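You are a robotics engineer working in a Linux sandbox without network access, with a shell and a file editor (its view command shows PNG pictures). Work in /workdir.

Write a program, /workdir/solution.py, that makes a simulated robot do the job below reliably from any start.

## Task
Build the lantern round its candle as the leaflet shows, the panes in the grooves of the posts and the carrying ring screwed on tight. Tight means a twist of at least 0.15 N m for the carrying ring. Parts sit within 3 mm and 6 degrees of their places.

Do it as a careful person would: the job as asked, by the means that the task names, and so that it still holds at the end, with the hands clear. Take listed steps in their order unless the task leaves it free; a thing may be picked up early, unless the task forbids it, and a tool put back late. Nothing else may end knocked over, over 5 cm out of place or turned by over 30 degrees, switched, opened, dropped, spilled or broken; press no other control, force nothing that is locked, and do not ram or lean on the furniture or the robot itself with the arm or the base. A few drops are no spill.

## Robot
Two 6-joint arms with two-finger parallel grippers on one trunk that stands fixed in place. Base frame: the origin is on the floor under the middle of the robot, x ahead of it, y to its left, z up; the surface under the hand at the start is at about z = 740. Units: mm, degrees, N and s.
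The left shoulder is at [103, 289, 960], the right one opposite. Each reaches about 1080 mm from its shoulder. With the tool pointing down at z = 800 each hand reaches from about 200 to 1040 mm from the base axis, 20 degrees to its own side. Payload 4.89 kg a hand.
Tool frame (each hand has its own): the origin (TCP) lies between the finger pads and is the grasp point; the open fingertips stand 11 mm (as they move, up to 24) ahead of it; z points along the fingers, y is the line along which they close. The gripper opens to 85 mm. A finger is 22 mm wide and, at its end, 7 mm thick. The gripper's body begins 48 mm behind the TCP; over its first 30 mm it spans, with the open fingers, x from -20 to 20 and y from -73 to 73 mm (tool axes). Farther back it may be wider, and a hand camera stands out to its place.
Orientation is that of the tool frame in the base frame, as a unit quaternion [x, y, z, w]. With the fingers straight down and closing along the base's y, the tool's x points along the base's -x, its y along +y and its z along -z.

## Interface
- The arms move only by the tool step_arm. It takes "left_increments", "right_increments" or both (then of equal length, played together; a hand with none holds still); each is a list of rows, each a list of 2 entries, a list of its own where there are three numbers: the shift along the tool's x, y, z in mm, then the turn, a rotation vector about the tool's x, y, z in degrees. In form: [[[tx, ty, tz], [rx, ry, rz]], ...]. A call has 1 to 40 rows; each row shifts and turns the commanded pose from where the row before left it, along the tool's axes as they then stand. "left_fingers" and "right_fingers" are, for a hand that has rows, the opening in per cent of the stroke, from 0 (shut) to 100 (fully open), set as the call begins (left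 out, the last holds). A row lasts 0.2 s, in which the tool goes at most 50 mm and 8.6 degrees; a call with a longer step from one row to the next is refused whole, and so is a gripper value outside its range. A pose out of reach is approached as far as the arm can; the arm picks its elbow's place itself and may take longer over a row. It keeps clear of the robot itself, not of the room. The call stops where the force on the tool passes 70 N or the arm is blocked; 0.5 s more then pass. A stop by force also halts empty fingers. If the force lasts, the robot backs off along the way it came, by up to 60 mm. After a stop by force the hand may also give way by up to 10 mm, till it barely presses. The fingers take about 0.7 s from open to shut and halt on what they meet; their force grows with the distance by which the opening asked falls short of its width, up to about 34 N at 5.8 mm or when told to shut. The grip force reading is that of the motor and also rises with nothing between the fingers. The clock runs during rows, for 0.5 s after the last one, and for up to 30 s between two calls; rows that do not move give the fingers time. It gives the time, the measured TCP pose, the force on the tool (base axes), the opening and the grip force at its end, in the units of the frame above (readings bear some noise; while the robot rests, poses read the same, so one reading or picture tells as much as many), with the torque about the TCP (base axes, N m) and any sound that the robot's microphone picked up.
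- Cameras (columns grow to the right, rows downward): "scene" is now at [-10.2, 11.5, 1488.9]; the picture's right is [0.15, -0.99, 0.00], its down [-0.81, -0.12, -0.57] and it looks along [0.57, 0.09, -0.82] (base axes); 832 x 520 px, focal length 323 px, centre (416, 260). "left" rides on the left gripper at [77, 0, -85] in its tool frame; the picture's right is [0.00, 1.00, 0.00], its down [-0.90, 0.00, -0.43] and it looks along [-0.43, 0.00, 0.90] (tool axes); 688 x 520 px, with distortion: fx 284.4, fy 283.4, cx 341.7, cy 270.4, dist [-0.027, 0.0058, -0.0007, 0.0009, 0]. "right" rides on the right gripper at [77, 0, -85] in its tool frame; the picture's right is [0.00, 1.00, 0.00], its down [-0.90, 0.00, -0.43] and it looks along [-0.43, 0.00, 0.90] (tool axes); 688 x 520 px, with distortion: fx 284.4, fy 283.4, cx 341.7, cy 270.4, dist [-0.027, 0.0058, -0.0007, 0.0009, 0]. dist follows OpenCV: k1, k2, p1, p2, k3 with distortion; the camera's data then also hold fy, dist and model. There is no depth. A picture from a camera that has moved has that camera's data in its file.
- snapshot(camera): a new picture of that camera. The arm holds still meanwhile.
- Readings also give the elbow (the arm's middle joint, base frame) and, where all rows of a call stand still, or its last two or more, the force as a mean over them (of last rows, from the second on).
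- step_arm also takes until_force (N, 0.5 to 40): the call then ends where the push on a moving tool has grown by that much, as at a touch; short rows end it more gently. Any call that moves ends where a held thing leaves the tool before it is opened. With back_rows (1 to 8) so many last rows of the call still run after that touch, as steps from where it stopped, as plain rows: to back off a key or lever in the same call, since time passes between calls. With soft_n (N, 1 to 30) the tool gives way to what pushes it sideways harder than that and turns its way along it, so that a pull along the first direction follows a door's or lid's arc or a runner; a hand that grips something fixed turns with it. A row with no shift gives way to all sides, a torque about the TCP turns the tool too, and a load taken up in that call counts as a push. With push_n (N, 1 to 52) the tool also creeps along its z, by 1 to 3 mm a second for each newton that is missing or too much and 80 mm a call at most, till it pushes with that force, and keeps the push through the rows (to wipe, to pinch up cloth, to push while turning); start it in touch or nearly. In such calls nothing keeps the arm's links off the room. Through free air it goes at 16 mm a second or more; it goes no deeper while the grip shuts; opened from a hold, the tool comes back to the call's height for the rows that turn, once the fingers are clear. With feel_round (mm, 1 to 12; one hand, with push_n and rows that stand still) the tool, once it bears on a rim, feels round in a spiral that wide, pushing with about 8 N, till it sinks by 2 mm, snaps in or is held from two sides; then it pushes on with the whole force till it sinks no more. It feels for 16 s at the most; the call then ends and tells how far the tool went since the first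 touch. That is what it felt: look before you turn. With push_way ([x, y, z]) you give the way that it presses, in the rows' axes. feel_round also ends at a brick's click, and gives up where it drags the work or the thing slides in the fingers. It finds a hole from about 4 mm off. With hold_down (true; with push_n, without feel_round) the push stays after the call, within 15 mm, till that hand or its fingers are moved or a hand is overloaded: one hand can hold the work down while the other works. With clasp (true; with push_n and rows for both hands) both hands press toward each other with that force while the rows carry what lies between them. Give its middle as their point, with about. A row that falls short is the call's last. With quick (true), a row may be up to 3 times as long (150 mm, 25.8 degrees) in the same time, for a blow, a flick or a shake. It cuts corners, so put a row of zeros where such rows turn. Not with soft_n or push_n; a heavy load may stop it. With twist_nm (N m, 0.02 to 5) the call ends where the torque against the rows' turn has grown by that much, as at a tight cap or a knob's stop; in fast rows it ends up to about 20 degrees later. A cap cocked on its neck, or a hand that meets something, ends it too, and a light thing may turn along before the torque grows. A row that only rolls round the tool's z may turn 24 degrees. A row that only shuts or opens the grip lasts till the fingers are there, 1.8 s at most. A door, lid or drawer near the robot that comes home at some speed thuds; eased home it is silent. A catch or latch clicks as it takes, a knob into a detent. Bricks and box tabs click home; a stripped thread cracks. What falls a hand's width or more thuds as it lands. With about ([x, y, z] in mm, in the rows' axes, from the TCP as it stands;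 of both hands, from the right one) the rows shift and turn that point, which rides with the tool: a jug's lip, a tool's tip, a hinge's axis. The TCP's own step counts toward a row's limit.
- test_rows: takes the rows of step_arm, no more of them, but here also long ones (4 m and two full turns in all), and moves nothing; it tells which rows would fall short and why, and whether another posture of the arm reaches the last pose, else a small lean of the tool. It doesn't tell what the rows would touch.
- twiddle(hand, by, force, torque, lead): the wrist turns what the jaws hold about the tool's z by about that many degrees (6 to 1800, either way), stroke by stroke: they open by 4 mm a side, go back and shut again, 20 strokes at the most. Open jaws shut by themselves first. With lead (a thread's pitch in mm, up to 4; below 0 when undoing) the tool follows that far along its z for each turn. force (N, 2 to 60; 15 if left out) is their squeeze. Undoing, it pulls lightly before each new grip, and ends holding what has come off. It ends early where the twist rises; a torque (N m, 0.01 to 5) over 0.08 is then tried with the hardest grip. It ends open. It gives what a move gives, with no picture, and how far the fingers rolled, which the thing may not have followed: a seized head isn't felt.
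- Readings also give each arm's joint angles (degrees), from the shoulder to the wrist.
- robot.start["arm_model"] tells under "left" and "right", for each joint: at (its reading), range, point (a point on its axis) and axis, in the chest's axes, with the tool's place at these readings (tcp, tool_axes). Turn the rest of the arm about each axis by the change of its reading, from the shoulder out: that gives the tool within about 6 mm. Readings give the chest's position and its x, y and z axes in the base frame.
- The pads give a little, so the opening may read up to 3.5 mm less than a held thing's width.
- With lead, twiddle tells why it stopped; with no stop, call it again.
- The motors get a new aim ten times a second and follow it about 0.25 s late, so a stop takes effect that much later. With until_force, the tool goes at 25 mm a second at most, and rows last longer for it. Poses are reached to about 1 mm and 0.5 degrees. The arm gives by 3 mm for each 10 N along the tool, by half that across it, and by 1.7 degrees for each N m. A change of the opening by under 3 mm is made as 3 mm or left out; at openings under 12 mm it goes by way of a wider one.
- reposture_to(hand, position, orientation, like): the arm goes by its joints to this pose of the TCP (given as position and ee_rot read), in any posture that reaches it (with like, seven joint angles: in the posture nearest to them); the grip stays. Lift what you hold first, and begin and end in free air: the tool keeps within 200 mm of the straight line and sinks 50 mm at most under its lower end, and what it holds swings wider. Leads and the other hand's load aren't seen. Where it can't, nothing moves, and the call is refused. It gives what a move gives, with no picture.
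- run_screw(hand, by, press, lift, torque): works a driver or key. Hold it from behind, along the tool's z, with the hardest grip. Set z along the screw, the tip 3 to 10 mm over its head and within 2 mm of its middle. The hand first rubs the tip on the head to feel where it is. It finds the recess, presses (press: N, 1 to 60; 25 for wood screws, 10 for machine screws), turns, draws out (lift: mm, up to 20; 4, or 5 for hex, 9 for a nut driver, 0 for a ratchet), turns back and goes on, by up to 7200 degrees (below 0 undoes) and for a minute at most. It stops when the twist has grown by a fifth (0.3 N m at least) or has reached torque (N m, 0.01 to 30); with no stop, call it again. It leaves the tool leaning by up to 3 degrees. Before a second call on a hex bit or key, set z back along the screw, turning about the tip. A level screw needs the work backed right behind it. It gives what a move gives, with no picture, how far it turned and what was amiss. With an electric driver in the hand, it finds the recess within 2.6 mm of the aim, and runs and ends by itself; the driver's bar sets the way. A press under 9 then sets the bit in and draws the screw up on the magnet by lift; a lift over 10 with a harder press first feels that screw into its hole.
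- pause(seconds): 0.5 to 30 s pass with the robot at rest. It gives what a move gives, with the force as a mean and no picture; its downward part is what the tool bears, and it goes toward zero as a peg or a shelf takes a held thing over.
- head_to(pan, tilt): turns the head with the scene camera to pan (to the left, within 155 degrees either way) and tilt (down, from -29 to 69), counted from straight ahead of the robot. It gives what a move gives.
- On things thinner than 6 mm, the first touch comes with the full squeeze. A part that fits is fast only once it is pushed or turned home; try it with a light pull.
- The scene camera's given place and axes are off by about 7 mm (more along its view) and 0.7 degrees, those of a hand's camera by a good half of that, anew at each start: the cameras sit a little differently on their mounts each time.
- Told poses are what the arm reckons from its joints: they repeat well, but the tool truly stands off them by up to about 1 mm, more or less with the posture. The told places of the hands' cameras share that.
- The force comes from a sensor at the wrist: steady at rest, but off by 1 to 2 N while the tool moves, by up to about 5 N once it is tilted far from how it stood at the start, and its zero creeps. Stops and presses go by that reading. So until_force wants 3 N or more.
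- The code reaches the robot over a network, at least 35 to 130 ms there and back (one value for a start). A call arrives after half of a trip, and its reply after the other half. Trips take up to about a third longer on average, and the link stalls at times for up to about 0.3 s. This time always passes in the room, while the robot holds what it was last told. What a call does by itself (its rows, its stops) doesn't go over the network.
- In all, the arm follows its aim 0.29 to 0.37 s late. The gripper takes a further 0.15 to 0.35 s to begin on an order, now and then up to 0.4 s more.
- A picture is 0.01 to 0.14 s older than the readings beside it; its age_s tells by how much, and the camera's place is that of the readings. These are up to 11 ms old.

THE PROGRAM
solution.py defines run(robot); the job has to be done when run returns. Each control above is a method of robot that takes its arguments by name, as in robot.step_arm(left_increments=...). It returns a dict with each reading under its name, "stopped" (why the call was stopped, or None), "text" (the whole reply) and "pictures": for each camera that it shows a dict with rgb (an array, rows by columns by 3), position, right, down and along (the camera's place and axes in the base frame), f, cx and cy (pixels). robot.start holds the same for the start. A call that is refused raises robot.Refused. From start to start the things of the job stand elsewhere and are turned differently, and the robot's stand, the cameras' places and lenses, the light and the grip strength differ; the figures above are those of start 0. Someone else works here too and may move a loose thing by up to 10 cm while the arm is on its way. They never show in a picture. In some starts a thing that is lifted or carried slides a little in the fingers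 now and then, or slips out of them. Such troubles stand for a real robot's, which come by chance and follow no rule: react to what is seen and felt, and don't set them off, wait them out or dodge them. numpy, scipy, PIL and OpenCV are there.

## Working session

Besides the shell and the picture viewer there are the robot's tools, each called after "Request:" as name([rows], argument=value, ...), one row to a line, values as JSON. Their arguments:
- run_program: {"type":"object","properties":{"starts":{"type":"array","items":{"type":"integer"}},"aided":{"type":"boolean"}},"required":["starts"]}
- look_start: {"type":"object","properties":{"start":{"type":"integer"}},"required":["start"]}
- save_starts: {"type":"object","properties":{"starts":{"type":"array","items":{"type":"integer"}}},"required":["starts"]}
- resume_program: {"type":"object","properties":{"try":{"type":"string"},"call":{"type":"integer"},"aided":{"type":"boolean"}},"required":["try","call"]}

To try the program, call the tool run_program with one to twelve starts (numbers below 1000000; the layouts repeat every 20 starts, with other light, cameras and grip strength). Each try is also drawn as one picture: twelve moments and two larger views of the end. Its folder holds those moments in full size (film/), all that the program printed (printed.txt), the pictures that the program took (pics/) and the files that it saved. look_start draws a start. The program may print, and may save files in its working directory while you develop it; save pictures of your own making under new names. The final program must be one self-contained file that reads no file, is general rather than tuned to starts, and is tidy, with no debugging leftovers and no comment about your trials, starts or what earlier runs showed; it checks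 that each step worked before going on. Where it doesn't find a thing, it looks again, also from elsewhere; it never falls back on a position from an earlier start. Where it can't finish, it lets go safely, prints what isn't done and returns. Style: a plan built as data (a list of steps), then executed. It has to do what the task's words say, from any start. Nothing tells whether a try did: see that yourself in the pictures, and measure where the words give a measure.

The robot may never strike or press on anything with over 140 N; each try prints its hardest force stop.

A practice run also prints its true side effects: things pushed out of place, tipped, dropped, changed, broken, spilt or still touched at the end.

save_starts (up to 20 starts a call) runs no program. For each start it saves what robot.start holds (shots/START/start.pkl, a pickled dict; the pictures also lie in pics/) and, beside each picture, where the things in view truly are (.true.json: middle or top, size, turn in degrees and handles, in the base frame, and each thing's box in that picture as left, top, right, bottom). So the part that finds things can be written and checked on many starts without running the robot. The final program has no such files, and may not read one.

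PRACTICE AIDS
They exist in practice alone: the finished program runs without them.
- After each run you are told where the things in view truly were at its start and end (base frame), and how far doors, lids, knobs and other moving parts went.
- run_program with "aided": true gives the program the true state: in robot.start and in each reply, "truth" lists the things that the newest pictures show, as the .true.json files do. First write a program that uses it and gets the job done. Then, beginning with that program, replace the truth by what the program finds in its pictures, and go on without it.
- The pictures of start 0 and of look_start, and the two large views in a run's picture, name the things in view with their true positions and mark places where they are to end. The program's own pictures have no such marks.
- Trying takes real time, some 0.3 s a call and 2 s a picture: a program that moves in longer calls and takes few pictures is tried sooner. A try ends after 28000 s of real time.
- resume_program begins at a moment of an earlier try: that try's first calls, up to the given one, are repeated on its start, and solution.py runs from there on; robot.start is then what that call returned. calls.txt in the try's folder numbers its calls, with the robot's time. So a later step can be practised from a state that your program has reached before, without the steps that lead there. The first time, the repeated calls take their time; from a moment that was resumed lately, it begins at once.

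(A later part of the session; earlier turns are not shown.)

```bash
cd /workdir; wc -l src/*.py dev/*; cat src/a_geometry.py src/b_models.py
```

```text
   242 src/a_geometry.py
   116 src/b_models.py
   404 src/c_vision.py
   243 src/d_motion.py
   214 src/e_bench.py
   322 src/f_job.py
    22 dev/bench0.py
     3 dev/build.sh
    13 dev/e1.py
    21 dev/e10.py
    11 dev/e11.py
    13 dev/e12.py
    28 dev/e13.py
    31 dev/e2.py
    24 dev/e3.py
    21 dev/e4.py
     9 dev/e5.py
    23 dev/e6.py
    29 dev/e7.py
    27 dev/e8.py
    15 dev/e9.py
    53 dev/geo.py
   105 dev/hook.py
    46 dev/lib0.py
    72 dev/lib1.py
    17 dev/mont.py
    10 dev/r1.py
     3 dev/res.sh
    48 dev/rp.py
    53 dev/t1.py
    20 dev/t10.py
    11 dev/t2.py
    25 dev/t3.py
    10 dev/t4.py
    24 dev/t5.py
    34 dev/t6.py
    19 dev/t7.py
    12 dev/t8.py
    16 dev/t9.py
    19 dev/x1.py
  2428 total
"""Builds the lantern: candle, posts, panes, roof, vent hood and carrying ring.

Every part is a small solid model. It is found by its colour, measured by fitting the
model's edges to the hand cameras' pictures, and set in place by touch.
Units: mm, degrees, N. Poses are 4 x 4 matrices in the robot's base frame.
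"""
import itertools
from dataclasses import dataclass, field, replace
from functools import cached_property

import cv2
import numpy as np
from scipy.spatial import ConvexHull
from scipy.spatial.transform import Rotation

RANDOM = np.random.default_rng(0)
UP = np.array([0.0, 0.0, 1.0])


class Trouble(Exception):
    """A move or a check failed; the step is looked at afresh and tried again."""


# ---------------------------------------------------------------- poses

def shift(x=0.0, y=0.0, z=0.0):
    pose = np.eye(4)
    pose[:3, 3] = x, y, z
    return pose


def turn(x=0.0, y=0.0, z=0.0):
    """The pose of a rotation vector."""
    pose = np.eye(4)
    pose[:3, :3] = cv2.Rodrigues(np.radians([x, y, z]))[0]
    return pose


def nudge(six):
    """The pose of a shift and a rotation vector, or a stack of them."""
    flat = np.reshape(six, (-1, 6))
    poses = np.tile(np.eye(4), (len(flat), 1, 1))
    poses[:, :3, 3] = flat[:, :3]
    poses[:, :3, :3] = Rotation.from_rotvec(flat[:, 3:], degrees=True).as_matrix()
    return poses.reshape(*np.shape(six)[:-1], 4, 4)


def rotation_vector(pose):
    return Rotation.from_matrix(pose[..., :3, :3]).as_rotvec(degrees=True)


def inverse(pose):
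    return np.linalg.inv(pose)


def moved(pose, points):
    """Points carried by a pose, or by each of a stack of poses."""
    return points @ np.swapaxes(pose[..., :3, :3], -1, -2) + pose[..., None, :3, 3]


def length(vector):
    return np.linalg.norm(vector, axis=-1)


def unit(vector):
    return vector / np.maximum(length(vector)[..., None], 1e-9)


def angle(a, b):
    return np.degrees(np.arccos(np.clip((unit(a) * unit(b)).sum(-1), -1, 1)))


def heading(vector):
    return np.degrees(np.arctan2(vector[1], vector[0]))


def wrapped(degrees):
    return (degrees + 180) % 360 - 180


DOWN = turn(y=180)


# ---------------------------------------------------------------- boxes, for keeping clear

def box(x, y, z):
    """A box from its three ranges: a pose whose axes are scaled to its half sizes."""
    ranges = np.array([x, y, z], float)
    return shift(*ranges.mean(1)) @ np.diag([*np.ptp(ranges, axis=1) / 2, 1])


def centred(x, y, z):
    """A box of width x and y round the z axis, over the range z."""
    return box((-x / 2, x / 2), (-y / 2, y / 2), z)


def corners(cuboid):
    return moved(cuboid, np.array(list(itertools.product((-1.0, 1.0), repeat=3))))


def grown(boxes, margin):
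    boxes = np.array(boxes, float)
    boxes[..., :3, :3] *= 1 + margin / np.linalg.norm(boxes[..., :3, :3], axis=-2, keepdims=True)
    return boxes


def beam(start, end, side, across, thick=None):
    """A box from start to end that is thick along side; each may be a stack."""
    start, end, side = np.broadcast_arrays(start, end, side)
    pose = np.zeros((*start.shape[:-1], 4, 4))
    axes = (side * (thick or across) / 2, np.cross(unit(end - start), side) * across / 2,
            (end - start) / 2, (start + end) / 2)
    pose[..., :3, :], pose[..., 3, 3] = np.stack(axes, -1), 1
    return pose


def clearance(movers, fixed, far=40.0):
    """For each set of boxes in movers the gap to the fixed ones, up to far; below 0 if they meet."""
    a, b = np.reshape(movers, (-1, 4, 4)), np.reshape(fixed, (-1, 4, 4))
    spans = np.abs(a[:, None, :3, :3]).sum(-1) + np.abs(b[None, :, :3, :3]).sum(-1)
    apart = a[:, None, :3, 3] - b[None, :, :3, 3]
    i, j = np.nonzero((np.abs(apart) - spans).max(-1) < far)
    edges = np.concatenate([a[i, :3, :3], b[j, :3, :3]], 2)
    faces = unit(edges.transpose(0, 2, 1))
    crossed = np.cross(faces[:, :3, None], faces[:, None, 3:]).reshape(-1, 9, 3)
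    crossed = np.where(length(crossed)[..., None] > 1e-3, unit(crossed), faces[:, :1])
    axes = np.concatenate([faces, crossed], 1)
    gaps = np.abs(axes @ apart[i, j, :, None])[..., 0] - np.abs(axes @ edges).sum(-1)
    least = np.full(len(a), far)
    np.minimum.at(least, i, gaps.max(1))
    return least.reshape(np.shape(movers)[:-2]).min(-1)


def behind(boxes, eye, points):
    """Which points lie behind or inside one of the boxes, seen from eye."""
    hidden = np.zeros(len(points), bool)
    for back in inverse(np.reshape(boxes, (-1, 4, 4))):
        start = moved(back, eye[None])
        step = moved(back, points) - start + 1e-9
        one, other = (-1 - start) / step, (1 - start) / step
        enters, leaves = np.minimum(one, other).max(1), np.maximum(one, other).min(1)
        hidden |= np.maximum(enters, 0) < np.minimum(leaves, 1)
    return hidden


# ---------------------------------------------------------------- shapes, for seeing

GREEN, IRON, BRASS, WOOD, WAX, PAPER, HOLE, GLASS = range(8)


class Solid:
    """A convex piece of one colour."""

    def __init__(self, colour, points):
        self.colour, self.points = colour, np.asarray(points, float)
        self.hull = ConvexHull(self.points)
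        self.planes = np.unique(self.hull.equations.round(5), axis=0)

    def holds(self, points):
        return (points @ self.planes[:, :3].T + self.planes[:, 3] < 0).all(-1)

    def hides(self, eye, points):
        """Which points lie behind or inside this piece, seen from eye."""
        near = self.planes[:, :3] @ eye + self.planes[:, 3] + 0.2
        far = points @ self.planes[:, :3].T + self.planes[:, 3] + 0.2
        cut = near / np.where(near == far, 1e-9, near - far)
        enters = np.where(near > 0, np.where(far > 0, 2, cut), 0).max(1)
        leaves = np.where((near <= 0) & (far > 0), cut, 1).min(1)
        return enters < leaves

    def edges(self):
        """The two ends and the two face normals of each edge."""
        normals = self.hull.equations[:, :3]
        for i, neighbours in enumerate(self.hull.neighbors):
            for k, j in enumerate(neighbours):
                if j > i and normals[i] @ normals[j] < 0.9999:
                    yield *self.points[np.delete(self.hull.simplices[i], k)], normals[i], normals[j]

    def skin(self, per_mm2):
        """Points strewn over the surface, and their normals."""
        triangles = self.points[self.hull.simplices]
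        areas = length(np.cross(triangles[:, 1] - triangles[:, 0], triangles[:, 2] - triangles[:, 0]))
        which = RANDOM.choice(len(areas), int(self.hull.area * per_mm2) + 1, p=areas / areas.sum())
        mix = RANDOM.dirichlet([1, 1, 1], len(which))
        return (mix[:, None] @ triangles[which])[:, 0], self.hull.equations[which, :3]


def circle(radius, z, sides=36):
    a = np.radians(np.arange(sides) * 360 / sides)
    return np.c_[radius * np.cos(a), radius * np.sin(a), np.full(sides, z)]


def rectangle(x, y, z):
    return np.array([[x, y, 2 * z], [-x, y, 2 * z], [-x, -y, 2 * z], [x, -y, 2 * z]]) / 2


def block(colour, cuboid):
    return Solid(colour, corners(cuboid))


def lathed(colour, *profile):
    """A round piece from (radius, height) pairs."""
    return Solid(colour, np.vstack([circle(radius, z) for radius, z in profile]))


def hoop(colour, radius, section, pose=np.eye(4), pieces=24):
    """A ring round the pose's z axis; section lists (outward, upward) points of its wall."""
    wall = np.array([(radius + out, 0, up) for out, up in section], float)
    cuts = [moved(pose @ turn(z=k * 360 / pieces), wall) for k in range(pieces + 1)]
    return [Solid(colour, np.vstack(pair)) for pair in itertools.pairwise(cuts)]


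class Shape:
    """Solids, the outlines of holes in their upper faces, and boxes that wrap it all."""

    def __init__(self, solids, boxes, holes=(), pitch=2.0):
        self.solids, self.boxes = solids, np.array(boxes)
        self.points = np.vstack([solid.points for solid in solids])
        self.middle = (self.points.min(0) + self.points.max(0)) / 2
        self.radius = length(self.points - self.middle).max()
        solids = [solid for solid in solids if solid.colour != GLASS]
        lines = [(*edge, solid.colour) for solid in solids for edge in solid.edges()]
        lines += [(a, b, UP, UP, HOLE) for hole in holes for a, b in zip(hole, np.roll(hole, 1, 0))]
        samples = []
        for a, b, one, other, colour in lines:
            count = max(1, round(length(b - a) / pitch))
            samples += [(a + (b - a) * (k + 0.5) / count, unit(b - a), one, other, [colour] * 3)
                        for k in range(count)]
        at, along, one, other, colour = np.array(samples).transpose(1, 0, 2)
        flush = self.holds(at + 0.3 * unit(one - other)) \
            | self.holds(at - 0.3 * unit(one - other))
        real = (colour[:, 0] == HOLE) | self.holds(at + 0.3 * (one + other)) | ~flush
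        self.edge = at[real], along[real], one[real], other[real], colour[real, 0].astype(int)
        density = 900 / sum(solid.hull.area for solid in solids)
        skins = [(*solid.skin(density), solid.colour) for solid in solids]
        at, normal = (np.vstack([skin[k] for skin in skins]) for k in (0, 1))
        colour = np.concatenate([[skin[2]] * len(skin[0]) for skin in skins])
        bare = RANDOM.permutation(np.flatnonzero(~self.holds(at + 0.3 * normal)))
        self.skin = at[bare], normal[bare], colour[bare]

    def holds(self, points):
        return np.any([solid.holds(points) for solid in self.solids if solid.colour != GLASS], 0)


# ---------------------------------------------------------------- the lantern kit

CORNERS = list(itertools.product((-50, 50), repeat=2))
POST_SLOTS = (-72, -24, 24, 72)
PANE_SLOTS = (-66, -22, 22, 66)

BASE = Shape(
    [block(IRON, centred(132, 132, (2.5, 26))),
     *hoop(BRASS, 26.1, itertools.product((0, 4.3), (26, 33.4)))],
    [centred(132, 132, (0, 26)), centred(60, 60, (26, 34))],
    [rectangle(9, 9, 26) + (x, y, 0) for x, y in CORNERS])

CANDLE = Shape(
    [lathed(WAX, (25, 1), (25, 67.5), (23.6, 70.2)), lathed(BRASS, (1, 70.2), (3.8, 76), (1, 88))],
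    [centred(48, 48, (0, 70)), centred(6, 6, (70, 89))])

POST = Shape(
    [block(IRON, centred(16, 16, (12, 152))), block(IRON, centred(8, 8, (0, 164)))],
    [centred(16, 16, (12, 152)), centred(8, 8, (0, 164))])

PANE = Shape(
    [block(BRASS, shift(x) @ centred(7.5, 4, (0, 139))) for x in (-41.25, 41.25)]
    + [block(BRASS, centred(75, 4, z)) for z in ((0, 4.3), (134.7, 139))]
    + [block(BRASS, centred(2.8, 3.5, (4.3, 134.7))), block(BRASS, centred(75, 3.5, (68.1, 70.9))),
       block(GLASS, centred(76, 1, (4, 135)))],
    [centred(90, 4, (0, 139))])

ROOF = Shape(
    [block(IRON, centred(132, 132, (0, 15))),
     Solid(IRON, np.vstack([rectangle(118.6, 118.6, 15), rectangle(118.6, 118.6, 17), rectangle(37, 37, 38)])),
     lathed(IRON, (17, 38), (17, 58)), lathed(BRASS, (3, 58), (3, 76))],
    [centred(132, 132, (0, 16)), centred(110, 110, (16, 23)), centred(84, 84, (23, 31)),
     centred(54, 54, (31, 38)), centred(34, 34, (38, 58)), centred(6, 6, (58, 77))])

HOOD = Shape(
    [lathed(BRASS, (26, 0), (26, 8), (3.7, 11))],
    [centred(50, 50, (0, 11))], [circle(3.7, 11, 12)])

EYE = shift(z=29) @ turn(x=90)
RING = Shape(
    [lathed(BRASS, (11.7, 0), (11.7, 9.3)), *hoop(BRASS, 15.8, circle(3.5, 0, 12)[:, :2], EYE)],
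    [centred(22, 22, (0, 10)), centred(37, 7, (10, 47))], pitch=3.0)

POST_HOLDER = Shape([block(WOOD, centred(190, 60, (0, 28)))], [centred(190, 60, (0, 28))])
PANE_HOLDER = Shape([block(WOOD, centred(120, 180, (0, 24)))], [centred(120, 180, (0, 24))])

SHEET = shift(-96) @ turn(y=27)
LEAFLET = Shape(
    [block(PAPER, SHEET @ centred(3, 420, (0, 297)))],
    [SHEET @ centred(10, 424, (0, 300)), box((0, 100), (-212, 212), (0, 200))], pitch=6.0)


@dataclass
class Grip:
    """The tool's pose in a part's frame, the part's width there, and how awkward that is."""
    pose: np.ndarray
    width: float
    cost: float


def grips(width, spins, stances, ends=(np.eye(4),), cost=0):
    """Stances are the height of the spot gripped, the tool's lean, and that spot in the tool's x and z."""
    return [Grip(end @ shift(z=height) @ turn(z=spin) @ DOWN @ turn(y=sign * lean) @ shift(-sign * x, 0, -z),
                 width, cost + 2 * lean + 6 * z)
            for end in ends for spin in spins for height, lean, x, z in stances for sign in {1, -1 if lean else 1}]


def resting(shape, *turns):
    """The shape's poses on a level top when it is turned in these ways."""
    return [shift(z=-moved(pose, shape.points)[:, 2].min()) @ pose for pose in turns]


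def spun(step):
    return [turn(z=spin) for spin in range(0, 360, step)]


@dataclass
class Kind:
    """How one sort of part lies, is held and goes home."""
    rests: list     # its poses on a level top
    alike: list     # turns that leave it looking the same
    grips: list
    gape: float     # how much wider than the part the fingers open
    reach: float    # the straight way onto the grip
    depth: float    # the straight way into its place
    mouth: float    # how much of that way it may catch on a rim
    push: float
    play: tuple     # how far it may sit off in the fingers: along and round the tool's x, y and z


UPRIGHT = np.eye(4)
POST_ENDS = (UPRIGHT, shift(z=164) @ turn(y=180))
PANE_ENDS = (UPRIGHT, shift(z=139) @ turn(y=180))
ALL_ROUND = range(0, 360, 15)
KINDS = {
    CANDLE: Kind([UPRIGHT, *resting(CANDLE, turn(y=90))], spun(30),
                 grips(50, ALL_ROUND, [(56, 0, 0, 0), (48, 45, 0, 4), (48, 35, 0, 4), (48, 55, 0, 4)]),
                 gape=20, reach=65, depth=7.5, mouth=5, push=5, play=(1.5, 0.8, 4, 0.5, 2, 0.1)),
    POST: Kind(resting(POST, turn(y=90)), [end @ spin for end in POST_ENDS for spin in spun(90)],
               grips(16, range(0, 360, 90), [(129, 0, 0, 0)] + [(135, lean, 5, z) for lean in (35, 45, 55)
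                                                                 for z in (8, 14, 17, 19, 21, 23)], POST_ENDS),
               gape=18, reach=75, depth=12, mouth=6, push=5, play=(1.5, 0.8, 4, 0.2, 1.5, 0.03)),
    PANE: Kind(resting(PANE, turn(x=90)), [end @ spin for end in PANE_ENDS for spin in spun(180)],
               grips(4, (0, 180), [(130, 0, 0, 0)], PANE_ENDS),
               gape=13, reach=50, depth=152, mouth=19, push=6, play=(2, 0.8, 3, 0.3, 1.5, 0.2)),
    ROOF: Kind([UPRIGHT], spun(90), grips(34, ALL_ROUND, [(64, 0, 0, 0)]),
               gape=18, reach=55, depth=12, mouth=6, push=8, play=(1.5, 0.8, 3, 0.5, 2, 3)),
    HOOD: Kind([UPRIGHT], spun(30), grips(52, ALL_ROUND, [(5, 0, 0, 17)]),
               gape=18, reach=40, depth=18, mouth=10, push=5, play=(1.5, 0.8, 2, 1, 2, 0.1)),
    RING: Kind(resting(RING, turn(y=102.6) @ turn(z=90), UPRIGHT), spun(180),
               grips(7, (0, 180), [(39, 0, 0, 0)])
               + grips(38, (90, 270), [(29, lean, 6.3, z) for lean in (57, 67, 78) for z in (17.5, 18.5, 19.5)]),
               gape=16, reach=50, depth=4, mouth=3, push=3, play=(1.5, 0.8, 2, 0.3, 3, 0.2)),
}
```

```bash
cd /workdir; cat src/c_vision.py
```

```text
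# ---------------------------------------------------------------- seeing

# Each material's tints as logs of red/green, green/blue and brightness over the table's,
# followed by their spreads.
TINTS = [(GREEN, 0.00, 0.00, -0.05, 0.025, 0.035, 0.28),
         (IRON, 0.095, -0.135, -0.70, 0.03, 0.035, 0.28),
         (IRON, 0.05, -0.05, -1.40, 0.07, 0.09, 0.38),
         (BRASS, 0.27, 0.44, -0.20, 0.06, 0.09, 0.45),
         (BRASS, 0.16, 0.23, -0.30, 0.045, 0.07, 0.35),
         (BRASS, 0.40, 0.70, -0.70, 0.09, 0.17, 0.40),
         (BRASS, 0.14, 0.25, 0.60, 0.07, 0.12, 0.15),
         (WOOD, 0.29, 0.19, -0.15, 0.035, 0.05, 0.30),
         (WOOD, 0.21, 0.09, -0.25, 0.03, 0.035, 0.20),
         (WAX, 0.13, 0.005, 0.25, 0.025, 0.035, 0.32),
         (PAPER, 0.11, -0.085, 0.30, 0.025, 0.025, 0.25)]

# How far a thing may be from its last known pose: along and round x, y and z.
STANDING = (4, 4, 0.03, 0.02, 0.02, 4)
SLOTTED = {POST: (0.8, 0.8, 0.03, 1, 1, 2), PANE: (1, 0.7, 0.03, 2.1, 0.1, 0.5)}
SEATED = (0.5, 0.5, 0.5, 0.15, 0.15, 0.5)
TUMBLED = (3, 3, 3, 3, 3, 3)


@dataclass(eq=False)
class Thing:
    name: str
    shape: Shape
    pose: np.ndarray = field(default_factory=shift)
    found: bool = False
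    support: 'Thing' = None
    slack: tuple = STANDING

    @property
    def pivot(self):
        """The point that it tilts round: its foot where it stands in something, else its middle."""
        return self.pose @ shift(*self.foot) if self.support else shift(*self.middle)

    @property
    def foot(self):
        """The lower end of its axis, in its own frame."""
        return self.shape.middle * (1, 1, 1 - np.sign(self.pose[2, 2]))

    @property
    def middle(self):
        return moved(self.pose, self.shape.middle[None])[0]

    @property
    def boxes(self):
        return self.pose @ self.shape.boxes

    def hides(self, eye, points):
        """Which points this thing covers, seen from eye."""
        back = inverse(self.pose)
        eye, points = moved(back, eye[None])[0], moved(back, points)
        near = np.flatnonzero(behind(grown(self.shape.boxes, 3), eye, points))
        hidden = np.zeros(len(points), bool)
        for solid in self.shape.solids:
            if len(near):
                hidden[near] = solid.hides(eye, points[near])
                near = near[~hidden[near]]
        return hidden


def together(holder, contents):
    """The shape of a holder with the things in it."""
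    things = [(inverse(holder.pose) @ thing.pose, thing.shape) for thing in (holder, *contents)]
    return Shape([Solid(solid.colour, moved(pose, solid.points)) for pose, shape in things for solid in shape.solids],
                 np.vstack([pose @ shape.boxes for pose, shape in things]), pitch=5.0)


class Camera:
    """How a camera's true place differs from the told one, and how it shows the table."""

    def __init__(self):
        self.pose = np.eye(4)       # on its mount
        self.offset = np.eye(4)     # of the whole arm that bears it
        self.table_colour = np.array([120.0, 130.0, 115.0])


class Picture:
    def __init__(self, data, camera, covers, bare_table):
        left, _, right = np.linalg.svd(np.array([data['right'], data['down'], data['along']]).T)
        self.told = shift(*data['position'])
        self.told[:3, :3] = left @ right
        self.camera, self.covers, self.trim = camera, covers, np.eye(4)
        self.focal = np.array([data['f'], data.get('fy', data['f'])])
        self.centre = np.array([data['cx'], data['cy']])
        self.lens = np.array(data.get('dist', np.zeros(5)), float)
        self.rgb = cv2.GaussianBlur(np.asarray(data['rgb'], np.float32), (0, 0), 0.6)
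        spots = bare_table(self.eye)
        spots = spots[self.shows(spots)]
        if len(spots) > 40:
            colours = sample(self.rgb, self.project(spots)[None])[0] + 8
            redness = colours[:, 0] / colours[:, 1]
            camera.table_colour = np.median(colours[redness <= np.percentile(redness, 70)], 0)
        self.table_colour = camera.table_colour

    @property
    def pose(self):
        return self.camera.offset @ self.told @ self.camera.pose @ self.trim

    @property
    def eye(self):
        return self.pose[:3, 3]

    @cached_property
    def contrast(self):
        """Brightness and two colour differences, weighted so that a change of material stands out."""
        return self.rgb @ np.float32([[0.5, 2.2, 0], [0.5, -2.2, 1.8], [0.5, 0, -1.8]]) * np.float32(
            130 / self.table_colour[1])

    @cached_property
    def materials(self):
        """For each material, how likely each pixel shows it."""
        red, green, blue = cv2.split(np.log((self.rgb + 8) / self.table_colour.astype(np.float32)))
        tint = red - green, green - blue, (red + green + blue) / 3
        maps = np.zeros((HOLE + 1, *red.shape), np.float32)
        for material, *row in TINTS:
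            distance = sum(((value - mean) / spread) ** 2 for value, mean, spread in zip(tint, row, row[3:]))
            maps[material] = np.maximum(maps[material], (1 + distance / 8) ** -6)
        return maps / (maps.sum(0) + 1e-4)

    def project(self, points):
        pose = self.pose
        seen = (points - pose[:3, 3]) @ pose[:3, :3]
        flat = np.clip(seen[..., :2] / np.maximum(seen[..., 2:], 1e-3), -2, 2)
        x, y = flat[..., 0], flat[..., 1]
        k1, k2, p1, p2, k3 = self.lens
        r = x * x + y * y
        radial = 1 + r * (k1 + r * (k2 + r * k3))
        bent = np.stack([x * radial + 2 * p1 * x * y + p2 * (r + 2 * x * x),
                         y * radial + 2 * p2 * x * y + p1 * (r + 2 * y * y)], -1)
        return bent * self.focal + self.centre

    def rays(self, pixels):
        flat = (np.reshape(pixels, (-1, 1, 2)) - self.centre) / self.focal
        flat = cv2.undistortPoints(flat, np.eye(3), self.lens)[:, 0]
        return np.c_[flat, np.ones(len(flat))] @ self.pose[:3, :3].T

    def on_level(self, pixels, z):
        """Where the rays through these pixels meet the level z."""
        rays = self.rays(pixels)
        return self.eye + rays * ((z - self.eye[2]) / np.minimum(rays[:, 2], -1e-3))[:, None]

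    def shows(self, points):
        """Which points are inside the picture and not behind the robot."""
        pixels = self.project(points)
        inside = ((pixels > 6) & (pixels < np.array(self.rgb.shape[1::-1]) - 7)).all(1)
        inside[inside] = ~behind(self.covers, self.eye, points[inside])
        return inside

    def weights(self, table):
        """How much each pixel counts: nothing behind the robot, little off the table."""
        rows, columns = self.rgb.shape[:2]
        grid = np.stack(np.meshgrid(np.arange(1.5, columns, 4), np.arange(1.5, rows, 4)), -1)
        far = self.eye + 3000 * self.rays(grid)
        weight = ~behind(self.covers, self.eye, far) * np.where(behind(table, self.eye, far), 1, 0.4)
        return cv2.resize(weight.reshape(grid.shape[:2]).astype(np.float32), (columns, rows))

    def evidence(self, material, kinds, known):
        """For each pixel, from -1 to 1, how it speaks for this material of a further thing."""
        covered, alike = np.zeros((2, *self.rgb.shape[:2]), np.uint8)
        for thing in known:
            for solid in thing.shape.solids:
                points = moved(thing.pose, solid.points)
                if ((points - self.eye) @ self.pose[:3, 2]).min() > 5:
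                    outline = cv2.convexHull(self.project(points).round().astype(np.int32))
                    cv2.fillConvexPoly(alike if solid.colour == material else covered, outline, 1)
        likely = self.materials[material]
        alike = cv2.dilate(alike, np.ones((5, 5), np.uint8))
        against = np.where(covered > 0, 0.3, 1.0).astype(np.float32)
        return likely * (1 - alike) - (1 - 0.2 * likely - 0.8 * self.materials[kinds].sum(0)) * against


def sample(image, pixels):
    """The image's values at pixels, an array of rows by columns by 2; nought outside."""
    return cv2.remap(image, pixels.astype(np.float32), None, cv2.INTER_LINEAR)


def in_sight(picture, points, things):
    seen = picture.shows(points)
    for thing in things:
        seen[seen] = ~thing.hides(picture.eye, points[seen])
    return seen


def visible_edges(picture, thing, others):
    """Points on the thing's edges that the picture should show, with their directions."""
    at, along, one, other, material = thing.shape.edge
    view = moved(inverse(thing.pose), picture.eye[None]) - at
    facing = [(normal * view).sum(1) > 0 for normal in (one, other)]
    outline = facing[0] != facing[1]
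    crease = facing[0] & facing[1] & (((one * other).sum(1) < 0.7) | (material == HOLE))
    which = np.flatnonzero(outline | crease)
    which = which[in_sight(picture, moved(thing.pose, at[which]), {thing, *others})]
    turned = thing.pose[:3, :3].T
    return (moved(thing.pose, at[which]), along[which] @ turned, (one + other)[which] @ turned,
            outline[which], material[which])


def find_edges(picture, edges, reach):
    """For each edge point: pixels per mm across the edge, pixels to the edge seen, its clarity."""
    points, along, outward, outline, material = edges
    pixels = picture.project(points)
    slopes = (picture.project(points[:, None] + 0.1 * np.eye(3)) - pixels[:, None]) / 0.1
    tangent = unit((along[:, :, None] * slopes).sum(1))
    normal = tangent[:, ::-1] * (1, -1)
    normal *= np.where(((outward[:, :, None] * slopes).sum(1) * normal).sum(1) < 0, -1, 1)[:, None]
    steps = np.arange(-np.ceil(2 * reach) - 2, np.ceil(2 * reach) + 2.1, 0.5)
    lines = pixels[:, None] + steps[:, None] * normal[:, None]
    profile = sum(sample(picture.contrast, lines + k * tangent[:, None]) for k in (-1, 0, 1)) / 3
    rise = length(profile[:, 3:] - profile[:, :-3])
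    before, here, after = rise[:, :-2], rise[:, 1:-1], rise[:, 2:]
    peak = (here >= before) & (here > after)
    offsets = steps[1:-4] + 0.75 + 0.25 * peak * (before - after) / np.minimum(before - 2 * here + after, -1e-6)
    clarity = peak * here ** 2 / (here ** 2 + 12.0 ** 2)
    for kind in np.unique(material[outline]):
        some = outline & (material == kind)
        likely = sample(picture.materials[kind], lines[some])
        clarity[some] *= 0.35 + 0.65 * np.clip(1.5 * (likely[:, :-5] - likely[:, 5:]), 0, 1)
    best = (clarity * here ** 0.5 * np.exp(-0.5 * (offsets / reach) ** 2)).argmax(1)
    rows = np.arange(len(points))
    return (slopes * normal[:, None]).sum(2), offsets[rows, best], clarity[rows, best]


class Freedom:
    """How far a thing (round a pivot), a camera or one picture may be off: three mm, three degrees."""

    def __init__(self, item, spread, pivot=None, guess=np.zeros(6)):
        self.item, self.pivot, self.guess = item, pivot, guess
        self.spread = np.repeat(spread, 6 // len(spread)).astype(float)
        self.first = item.trim if isinstance(item, Picture) else item.pose
        self.apply(guess)

    def apply(self, six):
        if isinstance(self.item, Thing):
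            self.item.pose = self.pivot @ nudge(six) @ inverse(self.pivot) @ self.first
        elif isinstance(self.item, Picture):
            self.item.trim = self.first @ nudge(six)
        else:
            self.item.pose = self.first @ nudge(six)

    def slopes(self, picture, thing, points, across):
        """Pixels that each edge point moves across its edge for each of the six."""
        if self.item is thing:
            frame, sign = self.pivot, 1
        elif self.item in (picture, picture.camera):
            frame, sign = picture.pose, -1
        else:
            return np.zeros((len(points), 6))
        lever = np.radians(np.cross(points - frame[:3, 3], across))
        return sign * np.hstack([across @ frame[:3, :3], lever @ frame[:3, :3]])


def fit(pictures, things, freedoms, others=(), reach=3.0):
    """Moves what is free until the things' edges lie on those in the pictures.

    Blur makes an outline look a little wider or narrower, so each has an unknown for that.
    """
    pairs = list(itertools.product(pictures, things))
    spread = np.concatenate([*[freedom.spread for freedom in freedoms], np.full(len(pairs), 0.4)])
    found = np.concatenate([*[freedom.guess for freedom in freedoms], np.zeros(len(pairs))])
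    for stage in (reach, reach, 0.7 * reach, 0.5 * reach, 1.2, 1.0):
        rows = []
        for (picture, thing), own in zip(pairs, np.eye(len(pairs))):
            edges = visible_edges(picture, thing, others)
            if len(edges[0]) > 5:
                across, offsets, clarity = find_edges(picture, edges, stage)
                slopes = np.hstack([freedom.slopes(picture, thing, edges[0], across) for freedom in freedoms])
                trust = clarity * min(1, 100 / len(offsets)) / (0.7 + (0.45 * length(across)) ** 2)
                rows.append(np.c_[slopes, np.outer(edges[3], own), offsets, trust])
        if not rows:
            return
        rows = np.vstack(rows)
        slopes, offsets, trust = rows[:, :-2], rows[:, -2], rows[:, -1]
        step = np.zeros(len(spread))
        for _ in range(4):
            weight = trust / (1 + ((offsets - slopes @ step) / (0.7 * stage)) ** 2) ** 2 / (0.3 + 0.2 * stage) ** 2
            step = np.linalg.solve(slopes.T * weight @ slopes + np.diag(spread ** -2),
                                   slopes.T * weight @ offsets - found / spread ** 2)
        found[:-len(pairs)] += step[:-len(pairs)]
        for freedom, six in zip(freedoms, found[:-len(pairs)].reshape(-1, 6)):
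            freedom.apply(six)


@dataclass
class Marks:
    """From 0 to 1: how a thing's colours show, how much of its outline does, and how clearly."""
    colours: float
    outline: float
    clarity: float

    @property
    def worst(self):
        return min(self.colours, self.outline)

    @property
    def merit(self):
        return self.colours * self.clarity


def agreement(pictures, thing, others):
    """How well the pictures show a thing where it is thought to be."""
    at, normal, material = thing.shape.skin
    at, normal = moved(thing.pose, at), normal @ thing.pose[:3, :3].T
    colours, outlines = [], []
    for picture in pictures:
        seen = (normal * unit(picture.eye - at)).sum(1) > 0.3
        seen[seen] = in_sight(picture, at[seen], {thing, *others})
        columns, rows = picture.project(at[seen]).round().astype(int).T
        colours += list(picture.materials[material[seen], rows, columns])
        edges = visible_edges(picture, thing, others)
        if edges[3].any():
            _, offsets, clarity = find_edges(picture, edges, 1.5)
            outlines += list((clarity * (np.abs(offsets) < 1.3))[edges[3]])
    if len(colours) < 12 or len(outlines) < 12:
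        return Marks(0.0, 0.0, 0.0)
    return Marks(np.mean(colours), np.minimum(1, np.divide(outlines, 0.3)).mean(), np.mean(outlines))


def measure(pictures, thing, others, slack=None, pivot=None, reach=4.0):
    """The thing's best fit near its known pose, from several guesses, and how well that agrees."""
    slack = np.array(thing.slack if slack is None else slack, float)
    pivot = thing.pivot if pivot is None else pivot
    points = moved(inverse(pivot) @ thing.pose, thing.shape.points)
    telling = length(moved(nudge(np.diag(slack)), points) - points).max(1) > 2.5
    guesses = [np.zeros(6)] + [size * six for size in (1.2, -1.2, 2.4, -2.4) for six in np.diag(slack)[telling]]
    best, best_marks = thing.pose, Marks(0.0, 0.0, 0.0)
    for guess in guesses:
        trial = replace(thing)
        fit(pictures, [trial], [Freedom(trial, slack, pivot, guess)], others, reach)
        marks = agreement(pictures, trial, others)
        if marks.merit > 1.05 * best_marks.merit:
            best, best_marks = trial.pose, marks
        if best_marks.worst > 0.78:
            break
    return best, best_marks


def search(pictures, shape, rests, known, table, tumbled=False):
    """Likely poses of a thing, the best first: on the table in one of rests, or tumbled any way."""
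    at, normal, material = (values[:160] for values in shape.skin)
    kinds = np.unique(material)
    weight = np.bincount(material)[material] ** -0.5
    sharp = [{kind: picture.evidence(kind, kinds, known) * counts for kind in kinds}
             for picture in pictures for counts in [picture.weights(table)]]
    blurred = [{kind: cv2.GaussianBlur(np.maximum(image, -0.3), (0, 0), 3) for kind, image in maps.items()}
               for maps in sharp]
    boxes = [thing.boxes for thing in known if len(thing.shape.solids) < 5 or thing.shape is BASE]

    def score(poses, evidence):
        points, total = moved(poses, at), 0.0
        for picture, maps in zip(pictures, evidence):
            view = unit(picture.eye - points.mean(1))
            facing = np.maximum((view[:, None] @ poses[:, :3, :3])[:, 0] @ normal.T, 0.05) * weight
            pixels = picture.project(points)
            votes = sum(sample(maps[kind], pixels) * (material == kind) for kind in kinds)
            total += 4 * (votes * facing).sum(1) / weight.sum() / len(pictures)
        sunk = (points[..., 2] < table[2, 3] + table[2, 2] - 2).mean(1)
        for back in inverse(grown(np.vstack(boxes), -1.5)) if boxes and tumbled else ():
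            sunk += (np.abs(moved(back, points)).max(-1) < 1).mean(1)
        return total - 3 * sunk - (np.abs(moved(inverse(table), poses[:, :3, 3]))[:, :2].max(1) > 1)

    count = 12000 if tumbled else 3000
    poses = nudge(RANDOM.uniform(-180, 180, (count, 1)) * np.eye(6)[5]) @ np.array(rests)[np.arange(count) % len(rests)]
    if tumbled:
        poses = nudge(RANDOM.normal(0, 1, (count, 6)) * (0, 0, 0, 25, 25, 0)) @ poses
        poses[:, 2, 3] += RANDOM.exponential(20, count) - moved(poses, shape.points)[..., 2].min(1)
    poses[:, 2, 3] += table[2, 3] + table[2, 2]
    main = np.bincount(material).argmax()
    anchors = moved(poses, at[material == main])[np.arange(count), RANDOM.integers((material == main).sum(), size=count)]
    for k, (picture, maps) in enumerate(zip(pictures, sharp)):
        pixels = np.argwhere(maps[main] > 0.5)[:, ::-1]
        some = np.arange(count) % (len(pictures) * 7) // 7 == k
        if len(pixels):
            spots = picture.on_level(RANDOM.choice(pixels, some.sum()), anchors[some, 2])
            poses[some, :2, 3] += (spots - anchors[some])[:, :2]
    chains = distinct(shape, poses[np.argsort(-np.concatenate([score(some, blurred) for some in np.array_split(poses, 6)]))],
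                      24 if tumbled else 10)
    free = np.array([1, 1, tumbled, tumbled, tumbled, 1]) * np.repeat([1, 60 / shape.radius], 3)
    for size in np.geomspace(10, 0.5, 24 if tumbled else 12):
        steps = RANDOM.normal(0, size, (len(chains), 32, 6)) * free * (RANDOM.random((len(chains), 32, 6)) < 0.6)
        steps[:, 0] = 0
        pivots = nudge(np.pad(moved(chains, shape.middle[None]), ((0, 0), (0, 0), (0, 3))))
        tried = pivots @ nudge(steps) @ inverse(pivots) @ chains[:, None]
        scores = score(tried.reshape(-1, 4, 4), blurred if size > 3 else sharp).reshape(len(chains), -1)
        chains = tried[np.arange(len(chains)), scores.argmax(1)]
    best = scores.max(1)
    order = np.argsort(-best)
    return distinct(shape, chains[order[best[order] > max(0.08, 0.5 * best.max())]], 5, 6.0)


def distinct(shape, poses, count, apart=14.0):
    """The first so many poses that fill different room."""
    probes = moved(poses[:600], shape.skin[0][:100])
    kept = []
    for k, points in enumerate(probes):
        if all(length(points[:20, None] - probes[j]).min(1).max() > apart + shape.radius / 8 for j in kept):
            kept.append(k)
        if len(kept) == count:
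            break
    return poses[kept]
```

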